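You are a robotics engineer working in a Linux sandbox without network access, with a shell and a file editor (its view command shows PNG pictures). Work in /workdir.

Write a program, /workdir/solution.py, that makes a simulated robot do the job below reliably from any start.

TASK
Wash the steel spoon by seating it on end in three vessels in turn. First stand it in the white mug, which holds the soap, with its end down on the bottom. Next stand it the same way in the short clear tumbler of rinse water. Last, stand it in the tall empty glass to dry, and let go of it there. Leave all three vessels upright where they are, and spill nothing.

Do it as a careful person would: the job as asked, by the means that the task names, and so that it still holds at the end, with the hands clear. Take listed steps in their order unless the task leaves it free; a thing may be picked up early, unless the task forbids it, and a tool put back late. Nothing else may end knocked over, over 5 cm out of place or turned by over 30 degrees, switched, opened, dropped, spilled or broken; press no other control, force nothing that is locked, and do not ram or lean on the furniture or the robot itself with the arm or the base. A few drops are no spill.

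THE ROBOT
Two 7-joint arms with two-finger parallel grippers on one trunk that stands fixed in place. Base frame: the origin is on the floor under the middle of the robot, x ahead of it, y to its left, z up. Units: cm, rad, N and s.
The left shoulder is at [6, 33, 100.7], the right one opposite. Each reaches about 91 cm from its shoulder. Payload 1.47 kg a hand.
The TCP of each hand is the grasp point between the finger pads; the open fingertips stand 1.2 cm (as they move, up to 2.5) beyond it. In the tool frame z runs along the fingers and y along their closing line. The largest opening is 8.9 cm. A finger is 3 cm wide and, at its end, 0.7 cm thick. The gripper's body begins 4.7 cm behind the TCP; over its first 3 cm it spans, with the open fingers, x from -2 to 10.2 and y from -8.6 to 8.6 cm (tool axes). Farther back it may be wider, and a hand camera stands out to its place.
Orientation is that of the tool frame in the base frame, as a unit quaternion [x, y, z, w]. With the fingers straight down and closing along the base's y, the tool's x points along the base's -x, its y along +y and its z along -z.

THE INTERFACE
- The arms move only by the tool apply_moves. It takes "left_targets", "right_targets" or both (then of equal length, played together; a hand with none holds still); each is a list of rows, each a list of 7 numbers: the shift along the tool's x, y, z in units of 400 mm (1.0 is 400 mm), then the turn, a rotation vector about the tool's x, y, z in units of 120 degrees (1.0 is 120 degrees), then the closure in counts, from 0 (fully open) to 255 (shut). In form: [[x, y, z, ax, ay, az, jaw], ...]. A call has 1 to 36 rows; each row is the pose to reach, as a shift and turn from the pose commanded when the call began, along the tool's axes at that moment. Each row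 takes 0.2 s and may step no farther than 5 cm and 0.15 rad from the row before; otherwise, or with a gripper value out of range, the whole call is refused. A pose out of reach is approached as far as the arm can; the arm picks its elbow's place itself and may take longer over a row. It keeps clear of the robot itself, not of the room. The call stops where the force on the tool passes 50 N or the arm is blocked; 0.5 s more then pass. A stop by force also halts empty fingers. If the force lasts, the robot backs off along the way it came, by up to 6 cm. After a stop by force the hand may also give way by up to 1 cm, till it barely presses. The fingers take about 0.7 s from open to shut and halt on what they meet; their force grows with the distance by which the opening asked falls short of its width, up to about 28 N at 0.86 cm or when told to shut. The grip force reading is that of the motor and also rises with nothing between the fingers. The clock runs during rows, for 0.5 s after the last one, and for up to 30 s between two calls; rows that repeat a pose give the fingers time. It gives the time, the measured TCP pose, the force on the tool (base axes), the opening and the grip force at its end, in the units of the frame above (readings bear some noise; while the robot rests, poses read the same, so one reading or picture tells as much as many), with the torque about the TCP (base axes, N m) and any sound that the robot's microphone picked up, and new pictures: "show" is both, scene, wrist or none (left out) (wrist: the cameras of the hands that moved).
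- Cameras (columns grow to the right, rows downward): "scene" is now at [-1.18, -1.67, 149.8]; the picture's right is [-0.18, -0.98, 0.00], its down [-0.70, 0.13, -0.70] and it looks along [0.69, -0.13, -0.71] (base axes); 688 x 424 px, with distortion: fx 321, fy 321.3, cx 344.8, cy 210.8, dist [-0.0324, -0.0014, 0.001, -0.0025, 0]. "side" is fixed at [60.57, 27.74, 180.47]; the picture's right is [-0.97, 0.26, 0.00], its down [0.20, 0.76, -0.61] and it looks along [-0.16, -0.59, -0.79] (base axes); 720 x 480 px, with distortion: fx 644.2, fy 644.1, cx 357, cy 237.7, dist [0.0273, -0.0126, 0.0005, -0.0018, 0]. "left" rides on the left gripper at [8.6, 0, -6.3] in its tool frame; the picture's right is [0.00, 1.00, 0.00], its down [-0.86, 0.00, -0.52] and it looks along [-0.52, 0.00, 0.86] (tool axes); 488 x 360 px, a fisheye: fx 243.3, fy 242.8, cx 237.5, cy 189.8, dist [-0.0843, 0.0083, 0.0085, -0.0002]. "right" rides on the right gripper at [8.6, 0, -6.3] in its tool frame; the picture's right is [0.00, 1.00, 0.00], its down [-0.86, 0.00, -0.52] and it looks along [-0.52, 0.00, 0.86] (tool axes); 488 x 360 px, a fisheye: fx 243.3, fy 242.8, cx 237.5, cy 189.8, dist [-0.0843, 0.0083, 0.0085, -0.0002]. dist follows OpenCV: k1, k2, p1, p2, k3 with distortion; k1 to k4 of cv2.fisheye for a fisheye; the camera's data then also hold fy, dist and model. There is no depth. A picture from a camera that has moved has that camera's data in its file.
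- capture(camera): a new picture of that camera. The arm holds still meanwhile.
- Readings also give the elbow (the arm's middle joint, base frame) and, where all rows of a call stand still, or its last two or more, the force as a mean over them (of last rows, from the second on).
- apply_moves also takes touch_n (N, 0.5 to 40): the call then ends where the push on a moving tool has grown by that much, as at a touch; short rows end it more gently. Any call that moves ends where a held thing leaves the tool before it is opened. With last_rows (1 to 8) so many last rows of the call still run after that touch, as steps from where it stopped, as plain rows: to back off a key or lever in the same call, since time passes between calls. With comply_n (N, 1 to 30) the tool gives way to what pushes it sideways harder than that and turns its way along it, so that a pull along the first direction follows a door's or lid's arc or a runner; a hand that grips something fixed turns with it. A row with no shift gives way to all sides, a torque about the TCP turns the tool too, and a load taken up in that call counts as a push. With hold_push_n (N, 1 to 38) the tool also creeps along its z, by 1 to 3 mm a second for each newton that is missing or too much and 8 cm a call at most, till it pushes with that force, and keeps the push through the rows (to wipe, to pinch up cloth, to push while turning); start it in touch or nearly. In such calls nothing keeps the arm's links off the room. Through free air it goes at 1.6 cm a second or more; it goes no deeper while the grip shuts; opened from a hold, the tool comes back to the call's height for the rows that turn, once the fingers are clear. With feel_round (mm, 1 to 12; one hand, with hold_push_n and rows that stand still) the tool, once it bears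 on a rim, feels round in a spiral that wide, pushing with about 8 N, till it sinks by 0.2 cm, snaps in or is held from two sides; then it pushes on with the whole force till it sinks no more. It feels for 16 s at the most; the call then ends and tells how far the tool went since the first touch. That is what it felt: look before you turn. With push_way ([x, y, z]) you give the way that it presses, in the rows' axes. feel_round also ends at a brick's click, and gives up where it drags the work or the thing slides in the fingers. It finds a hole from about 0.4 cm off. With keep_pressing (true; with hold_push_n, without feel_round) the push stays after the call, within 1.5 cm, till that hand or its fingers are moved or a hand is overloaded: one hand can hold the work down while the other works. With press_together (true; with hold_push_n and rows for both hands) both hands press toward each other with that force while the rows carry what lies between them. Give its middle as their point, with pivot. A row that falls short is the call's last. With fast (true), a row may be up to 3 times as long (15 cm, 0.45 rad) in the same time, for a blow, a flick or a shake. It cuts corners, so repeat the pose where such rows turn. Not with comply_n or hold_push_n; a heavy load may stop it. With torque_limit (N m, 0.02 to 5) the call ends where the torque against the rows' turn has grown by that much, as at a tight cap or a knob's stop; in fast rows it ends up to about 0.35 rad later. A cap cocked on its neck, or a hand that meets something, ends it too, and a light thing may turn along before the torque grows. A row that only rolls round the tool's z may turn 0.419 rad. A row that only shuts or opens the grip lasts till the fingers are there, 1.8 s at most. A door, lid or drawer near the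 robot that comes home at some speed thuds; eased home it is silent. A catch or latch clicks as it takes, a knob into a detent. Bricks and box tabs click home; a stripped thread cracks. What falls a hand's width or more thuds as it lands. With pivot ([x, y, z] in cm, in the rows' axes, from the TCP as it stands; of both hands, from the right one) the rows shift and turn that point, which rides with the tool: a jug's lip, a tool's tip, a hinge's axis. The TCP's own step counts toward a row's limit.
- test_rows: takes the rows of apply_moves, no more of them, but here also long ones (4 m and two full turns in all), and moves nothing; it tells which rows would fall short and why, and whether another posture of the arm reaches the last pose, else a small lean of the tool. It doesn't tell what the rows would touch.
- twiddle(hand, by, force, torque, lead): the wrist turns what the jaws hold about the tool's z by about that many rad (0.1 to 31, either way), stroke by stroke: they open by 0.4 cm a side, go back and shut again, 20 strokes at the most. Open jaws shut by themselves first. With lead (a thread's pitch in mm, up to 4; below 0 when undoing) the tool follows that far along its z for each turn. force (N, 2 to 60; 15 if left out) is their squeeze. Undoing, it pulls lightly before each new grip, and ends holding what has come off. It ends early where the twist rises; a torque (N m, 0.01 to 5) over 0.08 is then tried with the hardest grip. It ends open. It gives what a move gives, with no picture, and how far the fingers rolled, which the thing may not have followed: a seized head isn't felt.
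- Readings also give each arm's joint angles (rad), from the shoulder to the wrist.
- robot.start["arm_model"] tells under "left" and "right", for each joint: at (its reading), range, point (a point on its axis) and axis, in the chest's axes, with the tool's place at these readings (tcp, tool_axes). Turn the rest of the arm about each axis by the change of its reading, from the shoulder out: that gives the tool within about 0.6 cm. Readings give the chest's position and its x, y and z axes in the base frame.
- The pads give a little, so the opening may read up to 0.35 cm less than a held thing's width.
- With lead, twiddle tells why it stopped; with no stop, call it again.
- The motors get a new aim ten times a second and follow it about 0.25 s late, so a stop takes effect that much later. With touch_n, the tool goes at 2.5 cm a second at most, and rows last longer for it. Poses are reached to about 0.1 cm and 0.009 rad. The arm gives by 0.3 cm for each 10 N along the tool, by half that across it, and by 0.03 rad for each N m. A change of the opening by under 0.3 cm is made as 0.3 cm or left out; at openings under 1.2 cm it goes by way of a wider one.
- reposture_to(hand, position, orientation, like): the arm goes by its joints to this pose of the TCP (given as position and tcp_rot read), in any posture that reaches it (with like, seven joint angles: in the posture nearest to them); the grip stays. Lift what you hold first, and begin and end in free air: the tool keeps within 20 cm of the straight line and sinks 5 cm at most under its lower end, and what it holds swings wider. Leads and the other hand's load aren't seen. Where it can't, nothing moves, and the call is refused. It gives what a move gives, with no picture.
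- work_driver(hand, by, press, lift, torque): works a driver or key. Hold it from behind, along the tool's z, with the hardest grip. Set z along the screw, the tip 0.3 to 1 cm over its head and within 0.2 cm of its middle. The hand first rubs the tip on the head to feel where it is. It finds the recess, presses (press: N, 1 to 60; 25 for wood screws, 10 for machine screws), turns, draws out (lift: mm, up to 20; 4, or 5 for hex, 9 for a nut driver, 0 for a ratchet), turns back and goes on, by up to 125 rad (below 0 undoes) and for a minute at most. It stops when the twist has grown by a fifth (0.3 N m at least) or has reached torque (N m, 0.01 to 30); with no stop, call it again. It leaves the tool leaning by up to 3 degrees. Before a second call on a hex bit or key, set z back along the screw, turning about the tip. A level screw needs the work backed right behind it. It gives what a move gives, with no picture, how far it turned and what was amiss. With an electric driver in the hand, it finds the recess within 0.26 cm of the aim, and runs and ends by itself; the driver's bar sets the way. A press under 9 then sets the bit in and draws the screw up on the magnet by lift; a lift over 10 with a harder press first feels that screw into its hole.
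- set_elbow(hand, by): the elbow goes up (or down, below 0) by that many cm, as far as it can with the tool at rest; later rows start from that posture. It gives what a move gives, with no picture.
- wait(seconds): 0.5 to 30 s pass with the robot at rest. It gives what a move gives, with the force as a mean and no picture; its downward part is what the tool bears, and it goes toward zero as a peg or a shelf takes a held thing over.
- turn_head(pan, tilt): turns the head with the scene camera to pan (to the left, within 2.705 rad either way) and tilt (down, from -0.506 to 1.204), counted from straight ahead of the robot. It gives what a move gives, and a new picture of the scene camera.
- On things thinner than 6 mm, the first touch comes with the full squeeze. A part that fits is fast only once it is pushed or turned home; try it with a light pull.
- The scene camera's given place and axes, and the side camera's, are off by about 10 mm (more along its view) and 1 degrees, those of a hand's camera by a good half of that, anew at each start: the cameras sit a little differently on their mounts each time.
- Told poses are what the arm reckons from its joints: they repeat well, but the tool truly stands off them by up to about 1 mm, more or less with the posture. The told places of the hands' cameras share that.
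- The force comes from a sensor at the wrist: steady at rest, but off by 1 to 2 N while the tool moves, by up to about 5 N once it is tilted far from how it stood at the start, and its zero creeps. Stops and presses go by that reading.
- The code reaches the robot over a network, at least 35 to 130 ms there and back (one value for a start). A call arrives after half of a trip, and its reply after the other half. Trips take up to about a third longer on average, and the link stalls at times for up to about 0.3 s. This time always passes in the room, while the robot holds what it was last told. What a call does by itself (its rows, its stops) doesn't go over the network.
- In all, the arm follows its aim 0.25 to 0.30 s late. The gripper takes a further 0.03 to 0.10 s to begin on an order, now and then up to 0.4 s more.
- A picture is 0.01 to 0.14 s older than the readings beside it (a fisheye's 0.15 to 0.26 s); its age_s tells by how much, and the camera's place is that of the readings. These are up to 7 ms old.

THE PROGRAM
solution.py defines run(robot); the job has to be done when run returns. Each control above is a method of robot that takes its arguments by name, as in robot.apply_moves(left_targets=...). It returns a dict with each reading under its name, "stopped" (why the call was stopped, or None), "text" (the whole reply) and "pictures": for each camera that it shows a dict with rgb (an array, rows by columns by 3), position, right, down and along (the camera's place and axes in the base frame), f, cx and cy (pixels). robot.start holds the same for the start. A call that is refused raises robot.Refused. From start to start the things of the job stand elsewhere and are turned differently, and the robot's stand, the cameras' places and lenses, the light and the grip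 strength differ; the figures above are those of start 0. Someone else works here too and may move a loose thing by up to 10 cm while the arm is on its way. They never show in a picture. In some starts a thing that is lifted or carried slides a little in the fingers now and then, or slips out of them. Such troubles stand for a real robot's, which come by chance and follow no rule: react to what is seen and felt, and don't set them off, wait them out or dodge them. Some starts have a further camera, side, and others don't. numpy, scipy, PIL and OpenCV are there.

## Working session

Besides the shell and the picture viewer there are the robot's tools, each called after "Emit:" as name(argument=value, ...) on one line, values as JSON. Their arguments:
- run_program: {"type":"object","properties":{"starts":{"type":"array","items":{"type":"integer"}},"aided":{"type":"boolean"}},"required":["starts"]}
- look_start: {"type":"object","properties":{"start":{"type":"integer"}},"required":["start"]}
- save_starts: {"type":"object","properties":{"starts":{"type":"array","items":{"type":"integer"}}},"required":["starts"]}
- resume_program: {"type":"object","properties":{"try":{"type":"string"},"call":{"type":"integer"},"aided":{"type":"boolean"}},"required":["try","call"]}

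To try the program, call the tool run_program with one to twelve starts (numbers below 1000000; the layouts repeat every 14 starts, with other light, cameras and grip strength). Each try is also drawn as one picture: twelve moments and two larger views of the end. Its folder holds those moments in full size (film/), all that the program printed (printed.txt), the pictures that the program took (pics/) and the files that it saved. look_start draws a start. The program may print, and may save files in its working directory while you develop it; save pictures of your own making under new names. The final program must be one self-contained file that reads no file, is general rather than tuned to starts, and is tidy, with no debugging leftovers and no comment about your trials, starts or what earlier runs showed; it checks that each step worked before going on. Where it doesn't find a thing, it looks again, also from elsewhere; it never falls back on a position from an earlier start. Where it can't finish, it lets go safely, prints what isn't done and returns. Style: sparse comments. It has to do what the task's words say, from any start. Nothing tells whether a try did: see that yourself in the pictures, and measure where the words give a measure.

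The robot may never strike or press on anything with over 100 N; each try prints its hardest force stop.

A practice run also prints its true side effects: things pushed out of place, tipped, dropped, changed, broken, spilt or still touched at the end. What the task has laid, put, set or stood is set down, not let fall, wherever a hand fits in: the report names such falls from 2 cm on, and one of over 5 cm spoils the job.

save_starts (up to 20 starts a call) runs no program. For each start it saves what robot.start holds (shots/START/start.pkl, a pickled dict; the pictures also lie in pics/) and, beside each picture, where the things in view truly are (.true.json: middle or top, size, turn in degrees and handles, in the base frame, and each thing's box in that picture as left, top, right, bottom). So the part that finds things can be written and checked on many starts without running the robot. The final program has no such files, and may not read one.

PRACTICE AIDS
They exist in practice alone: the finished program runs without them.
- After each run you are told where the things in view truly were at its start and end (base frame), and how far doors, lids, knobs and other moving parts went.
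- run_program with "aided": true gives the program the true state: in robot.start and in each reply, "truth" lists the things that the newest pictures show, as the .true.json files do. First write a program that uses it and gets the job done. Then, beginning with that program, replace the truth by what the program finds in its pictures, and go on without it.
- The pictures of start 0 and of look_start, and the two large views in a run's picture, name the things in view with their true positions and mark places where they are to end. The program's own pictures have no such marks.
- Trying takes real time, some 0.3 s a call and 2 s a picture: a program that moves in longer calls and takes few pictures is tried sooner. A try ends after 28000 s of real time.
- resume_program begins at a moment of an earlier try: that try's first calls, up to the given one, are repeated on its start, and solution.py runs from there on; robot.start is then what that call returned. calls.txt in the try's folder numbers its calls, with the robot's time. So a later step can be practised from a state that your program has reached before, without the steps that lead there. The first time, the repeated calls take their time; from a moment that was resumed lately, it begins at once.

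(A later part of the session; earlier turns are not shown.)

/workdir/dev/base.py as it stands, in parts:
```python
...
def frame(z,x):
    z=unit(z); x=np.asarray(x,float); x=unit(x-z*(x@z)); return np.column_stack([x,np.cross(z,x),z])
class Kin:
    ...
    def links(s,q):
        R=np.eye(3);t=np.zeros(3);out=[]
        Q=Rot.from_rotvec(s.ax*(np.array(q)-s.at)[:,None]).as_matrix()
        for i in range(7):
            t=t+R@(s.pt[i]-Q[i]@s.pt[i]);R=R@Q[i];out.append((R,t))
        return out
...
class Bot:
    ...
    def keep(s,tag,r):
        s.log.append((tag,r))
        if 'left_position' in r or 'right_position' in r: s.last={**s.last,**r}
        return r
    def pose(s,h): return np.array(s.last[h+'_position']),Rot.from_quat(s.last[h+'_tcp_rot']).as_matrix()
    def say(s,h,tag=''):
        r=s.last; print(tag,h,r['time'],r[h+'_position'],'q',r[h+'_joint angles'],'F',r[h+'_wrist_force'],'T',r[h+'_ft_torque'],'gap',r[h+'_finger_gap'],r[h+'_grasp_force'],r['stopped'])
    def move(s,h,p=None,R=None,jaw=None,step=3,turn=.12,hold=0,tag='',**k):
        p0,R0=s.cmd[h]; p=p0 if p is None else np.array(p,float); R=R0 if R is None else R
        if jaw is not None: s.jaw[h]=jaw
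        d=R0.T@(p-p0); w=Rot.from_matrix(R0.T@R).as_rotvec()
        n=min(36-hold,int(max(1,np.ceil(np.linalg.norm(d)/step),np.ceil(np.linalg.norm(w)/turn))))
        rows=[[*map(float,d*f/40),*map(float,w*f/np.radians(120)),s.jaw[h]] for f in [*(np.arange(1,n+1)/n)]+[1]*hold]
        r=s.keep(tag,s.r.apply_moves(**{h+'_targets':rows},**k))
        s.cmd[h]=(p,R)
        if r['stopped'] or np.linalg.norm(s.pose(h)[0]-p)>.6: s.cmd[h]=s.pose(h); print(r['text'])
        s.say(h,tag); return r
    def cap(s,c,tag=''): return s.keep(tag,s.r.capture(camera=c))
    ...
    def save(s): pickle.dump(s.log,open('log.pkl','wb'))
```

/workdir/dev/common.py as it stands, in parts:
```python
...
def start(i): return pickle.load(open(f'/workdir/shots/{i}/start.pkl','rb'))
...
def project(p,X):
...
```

```bash
cd /workdir; ls runs/002_start9 runs/002_start9/pics | tr '\n' ' '; grep -E '^(away|mid|roll|jaw|look| left|/)' runs/002_start9/printed.txt | cut -c1-210; grep -o "{'stopped.\{0,900\}" runs/002_start9/printed.txt; head -c 600 runs/002_start9/calls.txt; cd dev; python3 -c "
from common import *
L=pickle.load(open('../runs/002_start9/log.pkl','rb'))
T={}
for t,r in L:
    for x in r.get('truth',[]): T[x['name']]=x
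for x in T.values(): print(x['name'],x['centre'],x.get('size'),x.get('yaw'),x.get('pivot'))
print([list(r) for t,r in L if t=='bg'][0])
ims=[r['pictures']['side']['rgb'][0:330,300:640,::-1] for t,r in L if t=='roll' and 'side' in r['pictures']]
cv2.imwrite('m0.png',np.vstack([np.hstack(ims[:4]),np.hstack(ims[4:8])]))
ims=[cv2.resize(r['pictures']['left']['rgb'][:,:,::-1],None,fx=1.6,fy=1.6,interpolation=cv2.INTER_CUBIC) for t,r in L if t=='look']
cv2.imwrite('m1.png',np.hstack(ims))
"
```

```text
runs/002_start9: calls.txt film film.png log.pkl pics printed.txt solution.py  runs/002_start9/pics: 000_left.json 000_left.png 000_right.json 000_right.png 000_scene.json 000_scene.png 000_side.json 000_side.png 001_scene.json 001_scene.png 003_scene.json 003_scene.png 004_side.json 004_side.png 006_left.json 006_left.png 006_scene.json 006_scene.png 007_side.json 007_side.png 008_left.json 008_left.png 008_scene.json 008_scene.png 009_side.json 009_side.png 010_left.json 010_left.png 010_scene.json 010_scene.png 011_side.json 011_side.png 012_left.json 012_left.png 012_scene.json 012_scene.png 013_side.json 013_side.png 014_left.json 014_left.png 014_scene.json 014_scene.png 015_side.json 015_side.png 016_left.json 016_left.png 016_scene.json 016_scene.png 017_side.json 017_side.png 018_left.json 018_left.png 018_scene.json 018_scene.png 019_side.json 019_side.png 020_left.json 020_left.png 020_scene.json 020_scene.png 021_side.json 021_side.png 022_left.json 022_left.png 022_scene.json 022_scene.png 023_side.json 023_side.png 024_left.json 024_left.png 024_scene.json 024_scene.png 025_side.json 025_side.png 036_left.json 036_left.png 038_left.json 038_left.png /workdir/runs/002_start9 2
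away left 4.4 [29.96, 35.01, 127.94] q [0.717, -0.579, -0.368, 1.539, -0.232, 2.136, -2.862] F [0.1, -0.5, -0.2] T [0.06, 0.01, 0.0] gap 8.88 0.0 None
mid left 8.7 [50.04, -7.95, 113.91] q [0.789, 0.707, -0.124, 0.517, 0.086, 1.92, -2.417] F [0.3, -0.1, -0.6] T [0.01, 0.04, -0.01] gap 2.8 0.0 None
roll left 9.8 [50.03, -7.95, 113.95] q [0.789, 0.705, -0.124, 0.52, 0.086, 1.92, -2.417] F [-0.1, -0.3, 0.0] T [0.04, -0.01, 0.0] gap 2.8 0.0 None
roll left 11.9 [49.99, -7.99, 114.03] q [0.805, 0.716, -0.175, 0.501, 0.12, 1.929, -1.899] F [-0.2, 0.0, 0.0] T [0.0, -0.03, 0.0] gap 2.8 0.1 None
roll left 14.0 [49.97, -8.02, 113.98] q [0.822, 0.71, -0.225, 0.513, 0.154, 1.923, -1.386] F [-0.3, 0.0, -0.1] T [0.0, -0.03, 0.0] gap 2.8 0.1 None
roll left 16.1 [50.02, -7.95, 113.98] q [0.84, 0.71, -0.276, 0.518, 0.187, 1.923, -0.88] F [0.0, 0.0, -0.1] T [0.0, 0.0, 0.0] gap 2.8 0.0 None
roll left 18.2 [49.98, -7.97, 114.0] q [0.857, 0.71, -0.326, 0.522, 0.222, 1.923, -0.363] F [-0.3, -0.1, -0.2] T [0.02, -0.03, 0.0] gap 2.8 0.1 None
roll left 20.2 [49.97, -7.96, 113.99] q [0.869, 0.721, -0.374, 0.51, 0.258, 1.934, 0.152] F [-0.2, -0.2, -0.2] T [0.03, -0.03, 0.0] gap 2.8 0.0 None
roll left 22.3 [50.0, -8.02, 114.01] q [0.883, 0.761, -0.487, 0.45, 0.353, 1.967, 0.658] F [-0.1, -0.3, -0.3] T [0.04, -0.02, 0.0] gap 2.8 0.0 None
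roll left 24.4 [50.01, -7.93, 113.97] q [0.901, 0.752, -0.529, 0.475, 0.379, 1.96, 1.169] F [-0.2, -0.2, -0.2] T [0.03, -0.02, 0.0] gap 2.8 0.1 None
roll left 26.5 [50.06, -7.95, 114.0] q [0.904, 0.763, -0.564, 0.461, 0.408, 1.969, 1.688] F [-0.2, -0.1, -0.1] T [0.01, -0.03, 0.0] gap 2.8 0.1 None
roll left 28.5 [50.02, -7.98, 114.0] q [0.918, 0.763, -0.604, 0.469, 0.436, 1.969, 2.206] F [-0.2, -0.1, -0.2] T [0.02, -0.03, 0.0] gap 2.8 0.0 None
jaw0 left 29.8 [50.02, -7.98, 114.0] q [0.918, 0.763, -0.604, 0.469, 0.436, 1.967, 2.206] F [-0.3, -0.1, -0.1] T [0.02, -0.05, 0.0] gap 8.85 0.1 None
jaw100 left 31.0 [50.02, -7.98, 114.0] q [0.918, 0.763, -0.604, 0.469, 0.436, 1.967, 2.206] F [-0.3, -0.2, -0.1] T [0.03, -0.04, 0.0] gap 5.43 0.1 None
jaw150 left 32.0 [50.02, -7.98, 114.0] q [0.918, 0.763, -0.604, 0.469, 0.436, 1.967, 2.206] F [-0.3, -0.1, -0.1] T [0.02, -0.04, 0.0] gap 3.64 0.0 None
jaw200 left 33.0 [50.02, -7.98, 114.0] q [0.918, 0.763, -0.604, 0.469, 0.436, 1.967, 2.206] F [-0.3, 0.0, -0.2] T [0.01, -0.04, 0.0] gap 1.96 0.1 None
jaw225 left 34.0 [50.02, -7.98, 114.0] q [0.918, 0.763, -0.604, 0.469, 0.436, 1.967, 2.206] F [-0.5, -0.1, -0.1] T [0.01, -0.06, 0.0] gap 1.04 0.1 None
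jaw255 left 35.0 [50.02, -7.98, 114.0] q [0.918, 0.763, -0.604, 0.469, 0.436, 1.967, 2.206] F [-0.4, 0.0, -0.1] T [0.0, -0.05, 0.0] gap 0.0 22.3 None
 left 36.4 [50.02, -7.98, 113.99] q [0.918, 0.763, -0.604, 0.469, 0.436, 1.969, 2.206] F [-0.3, -0.1, -0.2] T [0.02, -0.03, 0.0] gap 8.88 0.0 None
 left 37.4 [49.92, -7.86, 114.34] q [0.862, 0.798, -0.525, 0.37, 0.407, 2.011, 2.054] F [-0.2, -0.1, -0.3] T [0.02, -0.03, -0.01] gap 8.88 0.1 None
 left 38.4 [49.78, -7.68, 114.74] q [0.845, 0.799, -0.482, 0.346, 0.379, 2.021, 2.236] F [-0.2, 0.0, -0.2] T [0.0, -0.03, -0.01] gap 8.88 0.1 None
look left 39.4 [50.02, -7.35, 114.88] q [0.841, 0.796, -0.494, 0.347, 0.387, 2.023, 2.342] F [-0.3, 0.0, -0.3] T [-0.01, -0.04, -0.01] gap 8.88 0.1 None
look left 40.6 [49.91, -7.66, 114.86] q [0.85, 0.74, -0.377, 0.445, 0.276, 1.967, 2.409] F [-0.2, 0.1, -0.5] T [-0.01, -0.04, 0.0] gap 8.88 0.0 None
 left 45.5 [35.13, -6.7, 121.48] q [0.354, 0.166, 0.463, 1.189, 0.305, 1.787, -1.218] F [-0.1, 0.0, -0.2] T [0.01, -0.01, 0.01] gap 8.88 0.0 None
 left 47.3 [36.08, -6.66, 121.5] q [0.356, 0.197, 0.461, 1.15, 0.293, 1.798, -1.222] F [-0.6, 0.0, -0.2] T [-0.01, -0.07, 0.03] gap 8.88 0.0 None
 left 49.1 [37.09, -6.66, 121.52] q [0.36, 0.234, 0.459, 1.103, 0.278, 1.812, -1.222] F [-0.4, 0.1, 0.0] T [-0.01, -0.05, 0.03] gap 8.88 0.1 None
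 left 50.9 [38.11, -6.7, 121.48] q [0.365, 0.272, 0.457, 1.052, 0.262, 1.827, -1.222] F [-0.4, 0.0, -0.1] T [0.0, -0.05, 0.02] gap 8.88 0.1 None
{'stopped': None, 'text': 'left hand would fall short: row 1, 2 (row 1: the arm is stretched; short by 7.8 cm and 0.0 rad; no clear posture reaches the last pose from here)', 'left hand would fall short': 'row 1, 2 (row 1: the arm is stretched; short by 7.8 cm and 0.0 rad; no clear posture reaches the last pose from here)', 'truth': [{'name': 'spoon', 'centre': [71.7, -9.7, 92.4], 'size': [18.9, 3.9, 1.8], 'yaw': 0.0, 'tilt': 0, 'foot_top_z': [91.5, 93.3], 'handles': [[69.1, -9.7, 92.3]]}, {'name': 'mug', 'centre': [49.5, -34.9, 96.2], 'size': [11.6, 7.8, 9.5], 'yaw': 72.0, 'tilt': 0, 'foot_top_z': [91.5, 101.0], 'handles': [[51.1, -29.8, 97.0]]}, {'name': 'tumbler', 'centre': [56.2, -20.8, 96.1], 'size': [8.0, 7.8, 9.2], 'yaw': -136.0, 'tilt': 0, 'foot_top_z': [91.5, 100.7]}, {'name': 'tall glass', 'centre': [63.5, -34.1, 99.0], 'size': [9.2, 9.0, 15.0], 'yaw': 121.0, 'tilt': 0, 'foot_top_z': [9
1 1.2 s turn_head
2 4.4 s apply_moves
3 4.4 s capture
4 4.5 s capture
5 8.7 s apply_moves
6 9.8 s apply_moves
7 9.9 s capture
8 11.9 s apply_moves
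9 12.0 s capture
10 14.0 s apply_moves
11 14.1 s capture
12 16.1 s apply_moves
13 16.1 s capture
14 18.2 s apply_moves
15 18.2 s capture
16 20.2 s apply_moves
17 20.3 s capture
18 22.3 s apply_moves
19 22.4 s capture
20 24.4 s apply_moves
21 24.4 s capture
22 26.5 s apply_moves
23 26.5 s capture
24 28.5 s apply_moves
25 28.6 s capture
26 29.8 s apply_moves
27 31.0 s apply_moves
28 32.0 s apply_moves
29 33.0 s apply_moves
30 34.0 s apply_moves
31 35.spoon [71.7, -9.7, 92.4] [18.9, 3.9, 1.8] 0.0 None
mug [49.5, -34.9, 96.2] [11.6, 7.8, 9.5] 72.0 None
tumbler [56.2, -20.8, 96.1] [8.0, 7.8, 9.2] -136.0 None
tall glass [63.5, -34.1, 99.0] [9.2, 9.0, 15.0] 121.0 None
black pot [55.6, 14.5, 96.8] [24.6, 32.9, 10.6] -163.0 None
dishwasher program dial [44.5, -5.0, 79.5] None None [45.6, -5.0, 79.5]
dishwasher power button [45.4, 1.0, 78.9] None None None
colander [80.3, 11.5, 98.5] [22.8, 28.1, 14.0] -148.0 None
lid [88.0, -17.0, 100.9] [3.9, 3.9, 1.5] 180.0 None
dressing bottle [81.2, -33.0, 101.9] [6.2, 6.2, 20.8] -158.0 None
parsley jar [88.0, -17.0, 96.4] [4.6, 4.6, 9.8] 180.0 None
dishwasher start button [45.4, -33.0, 78.9] None None None
['stopped', 'text', 'taken', 'truth', 'pictures']
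```

View /workdir/dev/m0.png

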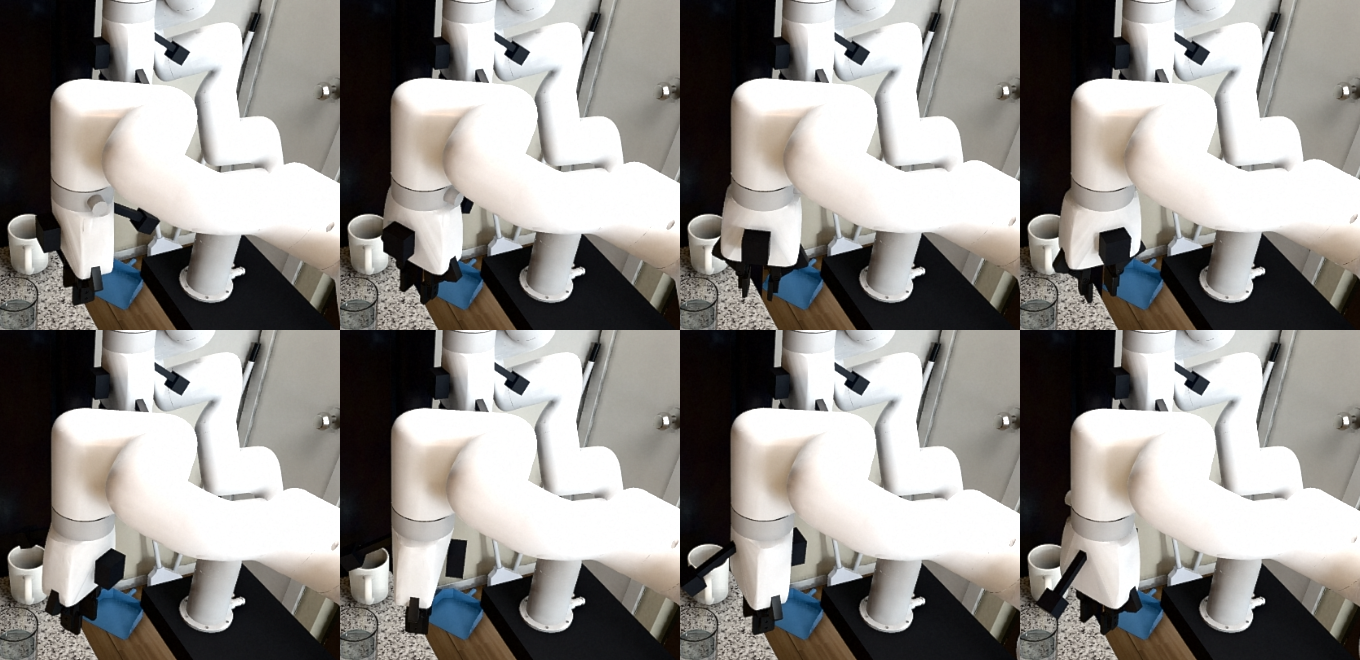

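View /workdir/dev/m1.png

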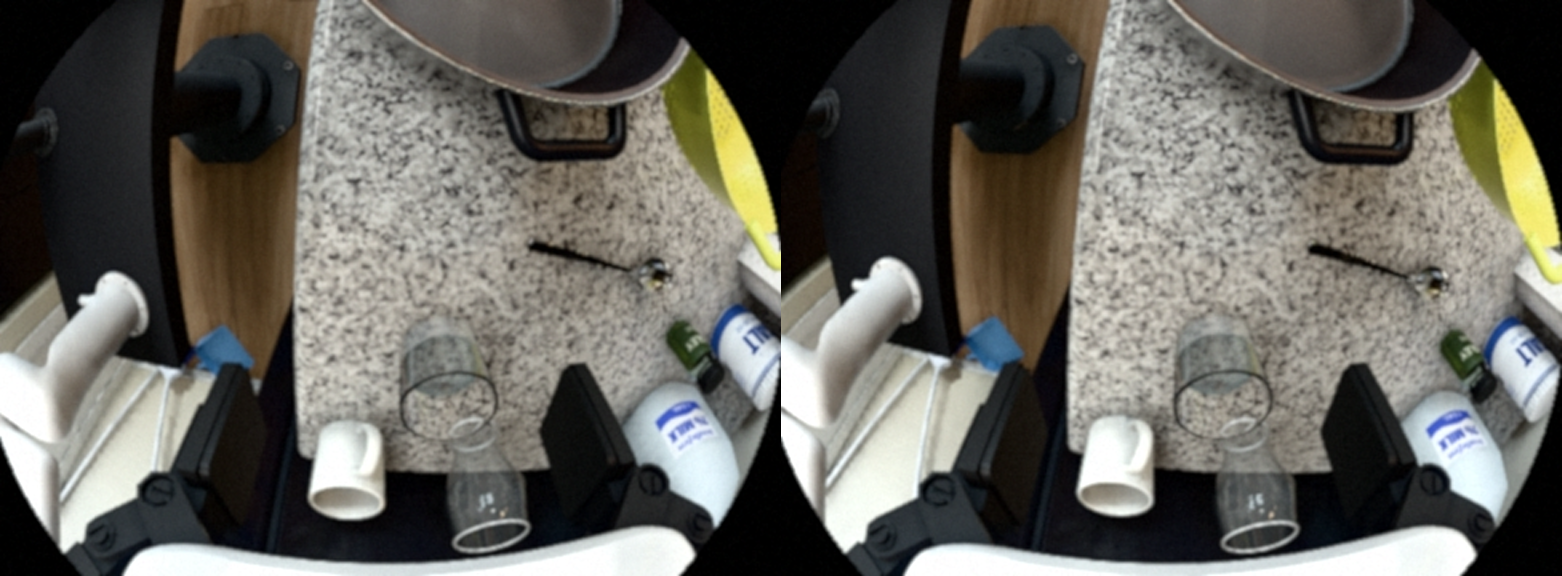

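```bash
cd /workdir/dev; grep -iE "short|stretch" ../runs/002_start9/printed.txt | cut -c1-300 | head -3; cat > shape.py <<'E'
import numpy as np
# link, from, to, radius ; zero posture, from the shoulder
LINKS=[(0,(0,0,-25),(0,0,0),6.0),
 (1,(0,7,0),(0,7,7),5.0),(1,(0,7,7),(0,0,18),5.0),
 (2,(0,0,18),(5.2,6.5,29.3),4.8),
 (3,(5.2,0,29.3),(-2.5,0,38),4.8),(3,(-2.5,0,38),(-2.5,0,50),4.4),
 (4,(-2.5,0,50),(-2.5,6,63.5),4.2),
 (5,(-2.5,0,63.5),(-10.1,0,64),4.2),(5,(-10.1,0,64),(-10.1,0,73),4.0)]
E
cat > ov.py <<'E'
from common import *; from base import *; from shape import *
def draw(st,r,p):
    im=np.ascontiguousarray(p['rgb'][:,:,::-1])
    for h in ('left','right'):
        K=Kin(st,h); Z=K.links(np.zeros(7)); Q=K.links(r[h+'_joint angles']); sh=K.pt[0]
        for l,a,b,rad in LINKS:
            for f in (0,.5,1):
                X=sh+np.array(a)*(1-f)+np.array(b)*f; X=Q[l][0]@(Z[l][0].T@(X-Z[l][1]))+Q[l][1]
                if (X-p['position'])@p['along']<.5*np.linalg.norm(X-p['position']): continue
                F=frame(X-p['position'],[1,.1,0]); t=np.linspace(0,6.3,30)
                cv2.polylines(im,[project(p,X+rad*(np.outer(np.cos(t),F[:,0])+np.outer(np.sin(t),F[:,1]))).astype(np.int32)],True,[(0,0,255),(0,200,0),(255,0,0),(0,160,255),(255,0,255),(200,200,0)][l])
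    return im
L=pickle.load(open('../runs/002_start9/log.pkl','rb'))
ims=[draw(start(i),start(i),start(i)['pictures']['scene']) for i in (6,17,1)]
ims.append(draw(L[0][1],L[6][1],L[7][1]['pictures']['side'])[:424,-688:])
cv2.imwrite('m0.png',np.vstack([np.hstack(ims[:2]),np.hstack(ims[2:])]))
# gripper: orthographic slices through the tool's planes
out=[]
def sl(r,p,ax,h='left',o=0):
    P=np.array(r[h+'_position']);R=Rot.from_quat(r[h+'_tcp_rot']).as_matrix(); s=1/14
    a,z=np.meshgrid(np.arange(-12,12,s),np.arange(-22,5,s)); X=P+a[...,None]*R[:,ax]+z[...,None]*R[:,2]+o*R[:,1-ax]
    uv=project(p,X).astype(np.float32); im=cv2.remap(p['rgb'],uv[...,0],uv[...,1],cv2.INTER_CUBIC)[:,:,::-1]; im=(255*(im/255.)**.6).astype(np.uint8).copy()
    for v in range(-10,11,5): cv2.line(im,(int((v+12)/s),0),(int((v+12)/s),999),(0,255,0))
    for v in range(-20,5,5): cv2.line(im,(0,int((v+22)/s)),(999,int((v+22)/s)),(0,255,0))
    return im
out=[sl(L[6][1],L[7][1]['pictures']['side'],0),sl(L[16][1],L[17][1]['pictures']['side'],0),sl(L[10][1],L[11][1]['pictures']['side'],1),sl(L[22][1],L[23][1]['pictures']['side'],1),
 sl(L[6][1],L[6][1]['pictures']['scene'],1),sl(L[12][1],L[12][1]['pictures']['scene'],0),sl(start(1),start(1)['pictures']['side'],0),sl(start(15),start(15)['pictures']['side'],0)]
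cv2.imwrite('m1.png',np.vstack([np.hstack(out[:4]),np.hstack(out[4:])]))
E
python3 ov.py
```

```text
left hand out of reach, approached as far as the arm can: row 2 (row 2: the arm is stretched; short by 0.3 cm and 0.052 rad)
left hand out of reach, approached as far as the arm can: row 2 (row 2: the arm is stretched; short by 0.4 cm and 0.052 rad)
left hand out of reach, approached as far as the arm can: row 2 (row 2: the arm is stretched; short by 0.6 cm and 0.105 rad)
```

View /workdir/dev/m0.png

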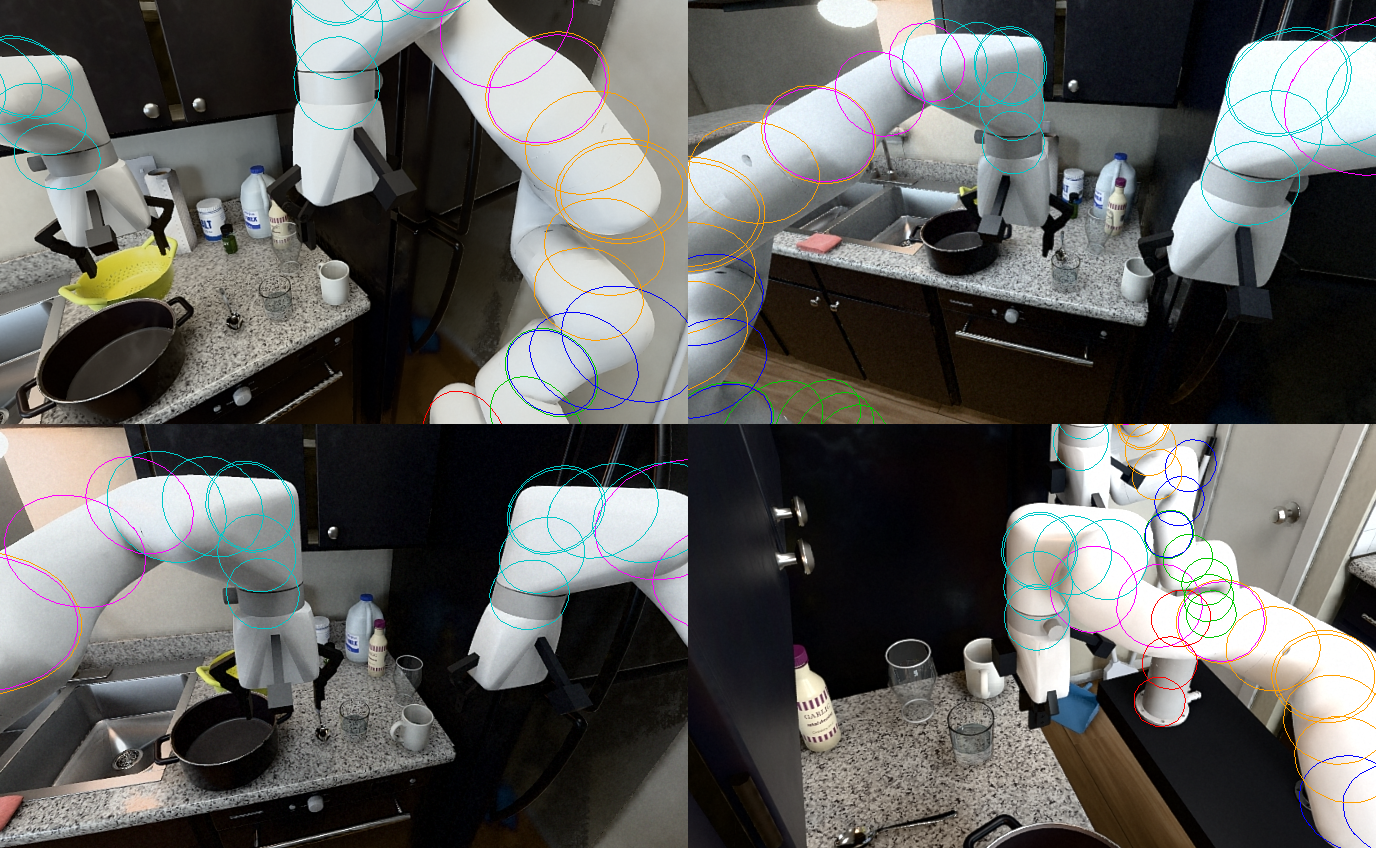

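View /workdir/dev/m1.png

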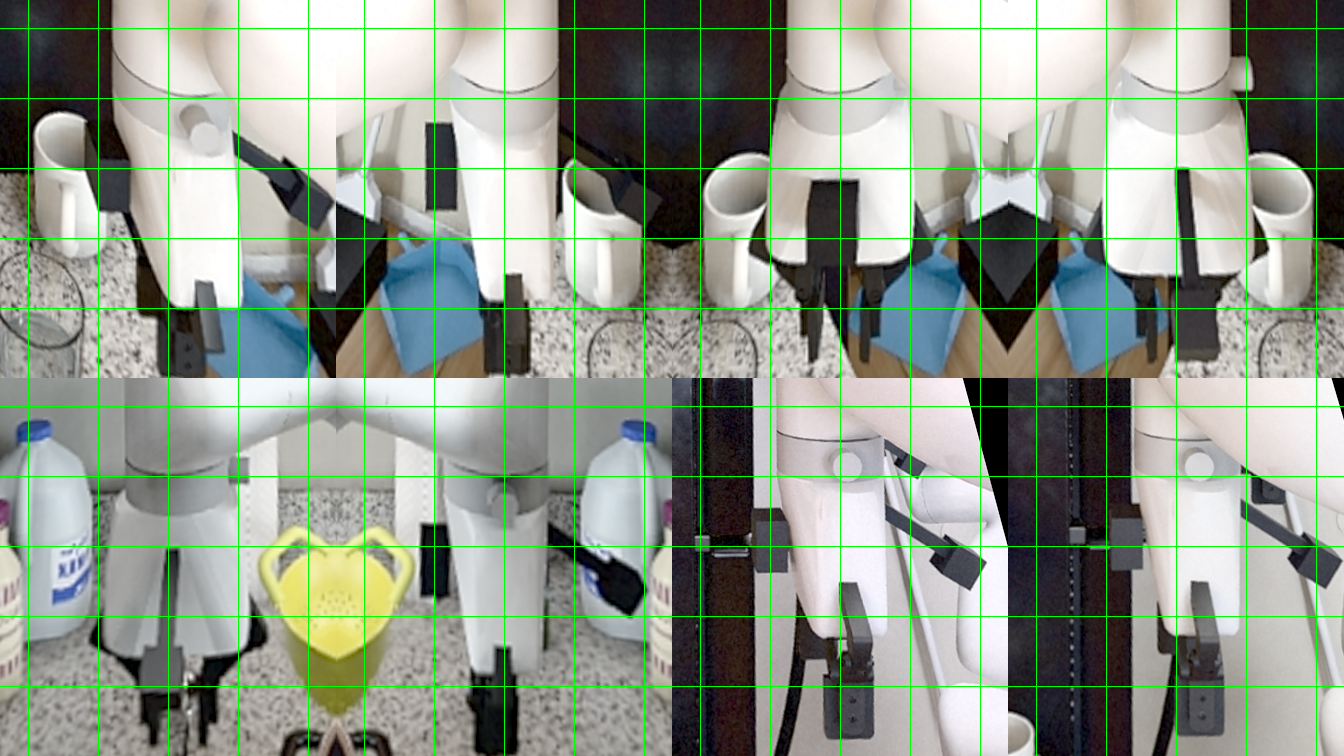

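```bash
cd /workdir/dev; cat > e2.py <<'E'
def run(robot):
    b=Bot(robot); h='right'
    def sp(tag):
        r=b.cap('side',tag)
        for t in r['truth']:
            if t['name']=='spoon':
                p,R=b.pose(h); print('   SPOON',tag,t,'in tool',(R.T@(t['centre']-p)).round(2),(R.T@(t['handles'][0]-p)).round(2))
    try:
        b.keep('head',robot.turn_head(pan=-0.25,tilt=0.7))
        D=frame([0,0,-1],[-1,0,0])
        b.move('left',[30,35,128],D,tag='away')
        b.move(h,[45,-15,120],D,tag='look',show='wrist',hold=2)
        T=frame([.4,0,-1],[-1,0,0])
        b.move(h,[62,-10,108],T,tag='look',show='wrist',hold=2)
        th=np.radians(25); G=frame([np.sin(th),0,-np.cos(th)],[-1,0,0])
        corner=np.array([62.25+2.5,-9.7,91.5]); P=corner-G@[1.5,0,2.5]
        b.move(h,P+[0,0,5],G,tag='look',show='both',hold=2)
        b.move(h,P+[0,0,1.5],G,jaw=185,tag='pre',show='wrist',hold=2)
        b.move(h,P+[0,0,-1.5],G,step=.1,touch_n=2,tag='touch')
        print('touch at',b.pose(h)[0]-P)
        b.move(h,hold=3,tag='rest')
        b.move(h,b.cmd[h][0]+[0,0,.05],tag='rest',hold=2)
        b.move(h,jaw=255,tag='shut',hold=2,show='wrist'); sp('shut')
        b.move(h,b.cmd[h][0]+[0,0,4],step=.5,tag='lift',show='wrist'); sp('lift')
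        b.move(h,[55,-10,124],tag='lift2'); sp('lift2')
        M=frame([np.cos(th),0,-np.sin(th)],[0,-1,0]); V=frame([np.cos(th),0,-np.sin(th)],[0,0,1])
        b.move(h,[57,-15,122],M,tag='mid'); sp('mid')
        P=np.array([56.2,-20.8,120])-V@[1.5,0,2.1]
        b.move(h,P,V,tag='over',show='both',hold=2); sp('over')
        b.move(h,P-[0,0,8],V,tag='in',touch_n=2,show='both',hold=2); sp('in')
        b.move(h,P-[0,0,12],V,step=.12,touch_n=1.5,tag='bottom',show='both'); sp('bottom')
        print(b.keep('w',robot.wait(seconds=2))['text']); sp('waited')
        b.move(h,P,V,tag='out',show='both',hold=2); sp('out')
        P=np.array([63.5,-34.1,125])-V@[1.5,0,2.1]
        b.move(h,b.cmd[h][0]+[0,0,5])
        b.move(h,P,V,tag='over',show='both',hold=2); sp('over')
        b.move(h,P-[0,0,13],V,tag='in',touch_n=2,show='both',hold=2); sp('in')
        b.move(h,P-[0,0,17],V,step=.12,touch_n=1.5,tag='bottom',show='both'); sp('bottom')
        print(b.move(h,jaw=100,hold=4,tag='open',show='both')['text']); sp('open')
        b.move(h,b.cmd[h][0]+[-6,0,8],tag='gone',show='both'); sp('gone')
    finally: b.save()
E
sed -i "s/s.cmd\[h\]=s.pose(h); print(r\['text'\])/s.cmd[h]=s.pose(h); print([l for l in r['text'].split('\\\\n') if not l.startswith(('left_','right_','chest','head','time'))])/" base.py
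cat base.py e2.py | sed "s/print(b.keep('w',robot.wait(seconds=2))\['text'\])/b.keep('w',robot.wait(seconds=2)); b.say(h)/; s/print(b.move(h,jaw=100,hold=4,tag='open',show='both')\['text'\])/b.move(h,jaw=100,hold=4,tag='open',show='both')/" > ../solution.py
```

```text
(no output)
```

Emit:
run_program(starts=[9], aided=true)

```text
start 9: the program ran to its end; ended at 50 s after 38 calls; force stops 0; side effects: freezer door is still touched; pressed on freezer door with the arm or base; picture: runs/003_start9/film.png
truly, at the start (base frame, cm): spoon middle [71.7, -9.7, 92.4], turned 0.0 degrees; mug middle [49.5, -34.9, 96.2], turned 72.0 degrees; tumbler middle [56.2, -20.8, 96.1], turned -136.0 degrees; tall glass middle [63.5, -34.1, 99.0], turned 121.0 degrees; black pot middle [55.6, 14.5, 96.8], turned -163.0 degrees
truly, at the end (base frame, cm): spoon middle [70.3, -9.1, 92.4], turned -5.0 degrees; mug middle [49.5, -34.9, 96.2], turned 72.0 degrees; tumbler middle [56.2, -20.8, 96.1], turned -136.0 degrees; tall glass middle [63.5, -34.1, 99.0], turned 121.0 degrees; lid middle [81.2, -33.0, 111.7], turned -158.0 degrees; dressing bottle middle [81.2, -33.0, 101.9], turned -158.0 degrees; lid middle [88.0, -17.0, 100.9], turned 180.0 degrees; parsley jar middle [88.0, -17.0, 96.4], turned 180.0 degrees; black pot middle [55.6, 14.5, 96.8], turned -163.0 degrees; lid middle [95.2, -32.5, 115.9], turned 172.0 degrees; colander middle [80.3, 11.5, 98.5], turned -148.0 degrees; dishwasher program dial middle [44.5, -5.0, 79.5], turned to 0.0 degrees (shut 0.0, open 240.0); milk jug middle [93.8, -32.3, 103.9], turned 172.0 degrees; dishwasher power button middle [45.4, 1.0, 78.9], slid to -0.0 (shut 0.0, open 0.2)
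truly, parts that move: dishwasher program dial turns from 0 (shut) to 240 (open) degrees: 0 at the start, 0 to 0 on the way, 0 at the end; dishwasher power button slides from 0 (shut) to 2 (open) mm: -0 at the start, -0 to -0 on the way, -0 at the end
 pose is now the measured one
   SPOON in {'name': 'spoon', 'centre': [70.3, -9.1, 92.4], 'size': [18.9, 3.9, 1.8], 'yaw': -5.0, 'tilt': 0, 'foot_top_z': [91.5, 93.3], 'handles': [[67.7, -8.8, 92.3]]} in tool [-5.37 18.74 21.74] [-4.92 20.03 19.5 ]
['right hand out of reach, approached as far as the arm can: row 1 (row 1: joint 7 at its end (1 is at the shoulder); short by 0.4 cm and 0.035 rad)', "right joints allow a turn about the tool's z of: [6.109, 0.0]", 'the right forearm leant on something, up to 70 N', 'hardest press of base, trunk or arm so far: 79 N', 'stops so far: 9', 'stopped in row 2 (right hand): the arm was blocked (forearm on something outside); the commanded pose is now the measured one']
bottom right 45.2 [58.12, -15.57, 117.94] q [1.625, -0.489, -0.874, 2.091, -1.482, 1.07, -3.054] F [0.6, 0.2, -2.3] T [-0.08, -0.26, -0.06] gap 0.0 22.9 stopped in row 2 (right hand): the arm was blocked (forearm on something outside); the commanded pose is now the measured one
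   SPOON bottom {'name': 'spoon', 'centre': [70.3, -9.1, 92.4], 'size': [18.9, 3.9, 1.8], 'yaw': -5.0, 'tilt': 0, 'foot_top_z': [91.5, 93.3], 'handles': [[67.7, -8.8, 92.3]]} in tool [-6.18 18.7  21.32] [-5.73 19.96 19.07]
open right 47.2 [58.11, -15.54, 117.94] q [1.625, -0.489, -0.874, 2.091, -1.482, 1.068, -3.056] F [0.3, 0.3, -2.2] T [-0.07, -0.26, -0.05] gap 5.4 0.1 None
   SPOON open {'name': 'spoon', 'centre': [70.3, -9.1, 92.4], 'size': [18.9, 3.9, 1.8], 'yaw': -5.0, 'tilt': 0, 'foot_top_z': [91.5, 93.3], 'handles': [[67.7, -8.8, 92.3]]} in tool [-6.13 18.64 21.39] [-5.68 19.91 19.14]
['right hand out of reach, approached as far as the arm can: row 1 (row 1: joint 7 at its end (1 is at the shoulder); short by 1.5 cm and 0.0 rad)', "right joints allow a turn about the tool's z of: [6.109, 0.0]", 'the right forearm leant on something, up to 195 N', 'hardest press of base, trunk or arm so far: 192 N', 'stops so far: 10', 'stopped in row 2 (right hand): the arm was blocked; the commanded pose is now the measured one']
gone right 48.5 [57.38, -15.89, 118.37] q [1.703, -0.539, -0.894, 2.1, -1.541, 1.176, -3.063] F [-0.1, 1.2, -2.9] T [-0.17, -0.35, -0.16] gap 5.4 0.1 stopped in row 2 (right hand): the arm was blocked; the commanded pose is now the measured one
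   SPOON gone {'name': 'spoon', 'centre': [70.3, -9.1, 92.4], 'size': [18.9, 3.9, 1.8], 'yaw': -5.0, 'tilt': 0, 'foot_top_z': [91.5, 93.3], 'handles': [[67.7, -8.8, 92.3]]} in tool [-7.87 19.21 21.37] [-7.39 20.42 19.1 ]
```

```bash
cd /workdir; head -22 runs/003_start9/printed.txt | cut -c1-330; cd dev; cat > show.py <<'E'
import sys; from common import *
def grid(ims,n):
    H=max(i.shape[0] for i in ims);W=max(i.shape[1] for i in ims)
    ims=[cv2.copyMakeBorder(i,0,H-i.shape[0],0,W-i.shape[1],0) for i in ims]
    while len(ims)%n: ims.append(ims[0]*0)
    return np.vstack([np.hstack(ims[i:i+n]) for i in range(0,len(ims),n)])
def pics(run,cam,tags=None):
    L=pickle.load(open(glob.glob(f'/workdir/runs/{run}*/log.pkl')[0],'rb'))
    return [(t,r['pictures'][cam]) for t,r in L if cam in r['pictures'] and (tags is None or t in tags)]
E
python3 -c "
from show import *
ims=[p['rgb'][:,:,::-1] for t,p in pics('003','right',('look','pre','shut','lift'))]
cv2.imwrite('m0.png',grid(ims,3))"
```

```text
away left 4.4 [29.92, 35.04, 127.94] q [0.717, -0.581, -0.368, 1.541, -0.232, 2.136, -2.862] F [-0.1, -0.3, -0.2] T [0.04, -0.01, 0.0] gap 8.88 0.1 None
look right 6.8 [44.99, -14.98, 119.97] q [1.765, -0.201, -1.141, 1.435, -0.188, 1.785, -2.55] F [-0.2, -0.2, 0.2] T [0.02, -0.03, 0.0] gap 8.88 0.1 None
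look right 9.4 [61.97, -9.99, 108.02] q [1.464, 0.367, -1.216, 1.637, 0.26, 1.014, -2.904] F [0.6, -0.2, -0.9] T [0.02, 0.04, 0.01] gap 8.88 0.2 None
look right 11.2 [65.04, -9.72, 99.41] q [1.272, 0.44, -0.988, 1.766, 0.3, 0.726, -2.925] F [0.7, 0.4, -0.9] T [-0.05, 0.04, -0.03] gap 8.88 0.0 None
pre right 12.6 [65.01, -9.65, 95.91] q [1.203, 0.452, -0.892, 1.819, 0.286, 0.637, -2.908] F [0.7, 0.1, -1.2] T [-0.01, 0.02, -0.01] gap 2.41 0.1 None
["right joints allow a turn about the tool's z of: [6.283, -0.349]", "stopped in row 18 (right hand): the force on the tool changed by as much as was asked; the commanded pose now lies on the row's line, as far along as the tool got"]
touch right 16.7 [65.07, -9.7, 94.43] q [1.147, 0.449, -0.822, 1.838, 0.257, 0.597, -2.889] F [0.7, -0.1, -0.2] T [0.01, 0.06, 0.0] gap 2.41 0.0 stopped in row 18 (right hand): the force on the tool changed by as much as was asked; the commanded pose now lies on the row's line, as far along as the tool got
touch at [0.01708397 0.         0.03030314]
rest right 18.1 [65.08, -9.69, 94.43] q [1.147, 0.45, -0.824, 1.838, 0.257, 0.597, -2.889] F [0.5, -0.1, -0.6] T [0.01, 0.03, 0.0] gap 2.41 0.0 None
rest right 19.3 [65.08, -9.69, 94.43] q [1.147, 0.45, -0.824, 1.838, 0.257, 0.597, -2.889] F [0.7, 0.0, -0.8] T [0.0, 0.04, -0.01] gap 2.41 0.1 None
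shut right 20.7 [65.08, -9.69, 94.43] q [1.147, 0.45, -0.822, 1.838, 0.257, 0.597, -2.889] F [0.8, 0.2, -0.8] T [0.01, 0.04, 0.01] gap 1.2 27.9 None
   SPOON shut {'name': 'spoon', 'centre': [71.7, -9.7, 92.4], 'size': [18.9, 3.9, 1.8], 'yaw': 0.0, 'tilt': 0, 'foot_top_z': [91.5, 93.3], 'handles': [[69.1, -9.7, 92.3]]} in tool [-5.16 -0.03  4.62] [-2.75 -0.02  3.62]
lift right 23.1 [65.02, -9.69, 98.51] q [1.164, 0.394, -0.85, 1.782, 0.194, 0.695, -2.855] F [0.5, 0.1, -1.5] T [-0.01, 0.05, -0.01] gap 1.2 27.5 None
   SPOON lift {'name': 'spoon', 'centre': [71.5, -9.8, 94.4], 'size': [18.9, 3.9, 1.8], 'yaw': -1.0, 'tilt': 16, 'foot_top_z': [90.9, 98.0], 'handles': [[69.0, -9.8, 95.1]]} in tool [-4.17 -0.13  6.44] [-2.19 -0.12  4.76]
["right joints allow a turn about the tool's z of: [6.283, -0.349]", 'stopped in row 3 (right hand): the held thing left the tool; the commanded pose is now the measured one']
lift2 right 24.2 [62.98, -9.78, 103.67] q [1.285, 0.276, -0.942, 1.777, 0.079, 0.792, -2.782] F [0.9, 0.1, -1.0] T [-0.02, 0.06, -0.01] gap 0.0 22.7 stopped in row 3 (right hand): the held thing left the tool; the commanded pose is now the measured one
   SPOON lift2 {'name': 'spoon', 'centre': [70.3, -9.1, 92.4], 'size': [18.9, 3.9, 1.8], 'yaw': -5.0, 'tilt': 4, 'foot_top_z': [91.4, 93.4], 'handles': [[67.7, -8.9, 92.3]]} in tool [-1.86  0.64 13.31] [ 0.54  0.85 12.3 ]
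['right hand out of reach, approached as far as the arm can: row 13 (row 13: joint 7 at its end (1 is at the shoulder); short by 1.6 cm and 0.122 rad)', "right joints allow a turn about the tool's z of: [6.109, 0.0]", 'the right forearm leant on something, up to 84 N', 'hardest press of base, trunk or arm so far: 76 N', 'stops s
mid right 27.8 [57.97, -14.11, 118.49] q [1.696, -0.518, -0.92, 2.044, -1.401, 1.049, -3.061] F [0.6, 0.4, -2.0] T [-0.05, -0.21, -0.07] gap 0.0 22.9 stopped in row 14 (right hand): the arm was blocked (forearm on something outside); the commanded pose is now the measured one
   SPOON mid {'name': 'spoon', 'centre': [70.3, -9.1, 92.4], 'size': [18.9, 3.9, 1.8], 'yaw': -5.0, 'tilt': 0, 'foot_top_z': [91.5, 93.3], 'handles': [[67.7, -8.8, 92.3]]} in tool [-2.12 17.05 23.72] [-1.69 18.47 21.56]
['right hand out of reach, approached as far as the arm can: row 1 (row 1: joint 7 at its end (1 is at the shoulder); short by 0.5 cm and 0.105 rad)', "right joints allow a turn about the tool's z of: [6.109, 0.0]", 'the right forearm leant on something, up to 64 N', 'hardest press of base, trunk or arm so far: 76 N', 'stops so 
over right 28.9 [58.04, -14.28, 118.41] q [1.698, -0.518, -0.922, 2.047, -1.415, 1.058, -3.058] F [0.4, 0.3, -2.6] T [-0.07, -0.29, -0.06] gap 0.0 22.1 stopped in row 2 (right hand): the arm was blocked (forearm on something outside); the commanded pose is now the measured one
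```

View /workdir/dev/m0.png

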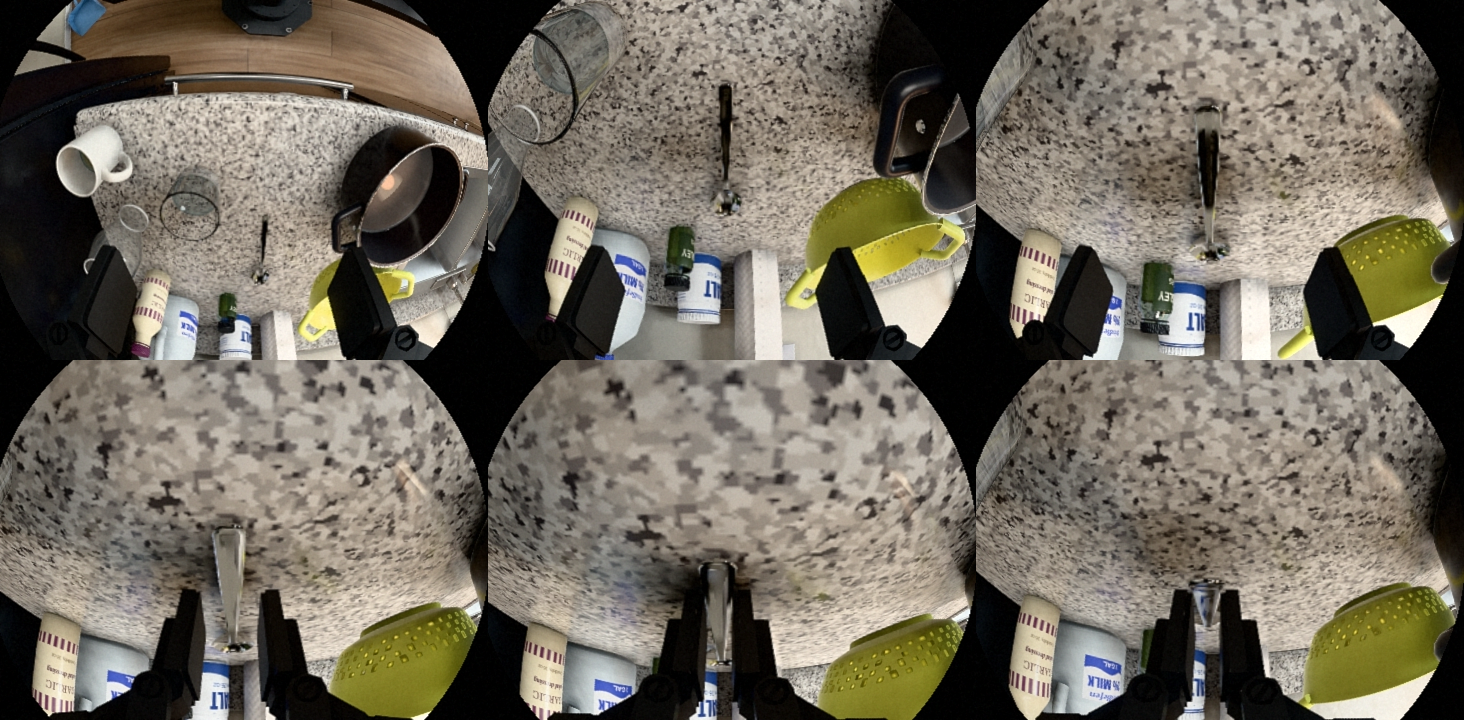

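```bash
cd /workdir/dev; sed -i "s/; print(\[l for l in r\['text'\].*$//" base.py; sed -i "s/r\['stopped'\])$/(r['stopped'] or '')[:75])/" base.py; cat > e3.py <<'E'
def run(robot):
    b=Bot(robot); h='right'; b.say=lambda *a:None
    def sp(tag):
        r=b.cap('right',tag)
        for t in r['truth']:
            if t['name']=='spoon':
                p,R=b.pose(h); print('  ',tag,t['centre'],t['yaw'],'tilt',t['tilt'],'in tool',(R.T@(t['centre']-p)).round(2),'gap',b.last[h+'_finger_gap'],b.last[h+'_wrist_force'],(b.last['stopped'] or '')[30:60]); return t
    try:
        D=frame([0,0,-1],[-1,0,0])
        b.move('left',[30,35,128],D,tag='away')
        b.move(h,[45,-15,120],D,tag='look')
        T=frame([.4,0,-1],[-1,0,0])
        b.move(h,[62,-10,108],T,tag='look')
        for deg,s in ((25,10.5),(25,8),(25,6),(0,10),(0,7),(0,5),(0,3.5),(0,2),(10,3),(0,1.2)):
            t=sp('before'); print(deg,s)
            a=np.radians(t['yaw']); u=np.array([np.cos(a),np.sin(a),0])
            th=np.radians(deg); G=frame(u*np.sin(th)-[0,0,np.cos(th)],-u)
            corner=np.array([*t['centre'][:2],91.5])+u*(s-9.45); P=corner-G@[1.5 if deg else 0,0,2.5]
            b.move(h,P+[0,0,4],G,jaw=185)
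            b.move(h,P+[0,0,.12],G,step=.5,hold=1)
            b.move(h,jaw=255,tag='shut',hold=2); sp('shut')
            b.move(h,P+[0,0,4],step=.5,tag='lift'); sp('lift')
            b.keep('w',robot.wait(seconds=6)); sp('waited')
            d=np.array([65,-9.5,0])-[*t['centre'][:2],0]
            b.move(h,P+d+[0,0,4],step=1); b.move(h,P+d+[0,0,.2],step=.4); b.move(h,jaw=185); b.move(h,P+d+[0,0,5])
    finally: b.save()
E
cat base.py e3.py > ../solution.py
```

```text
(no output)
```

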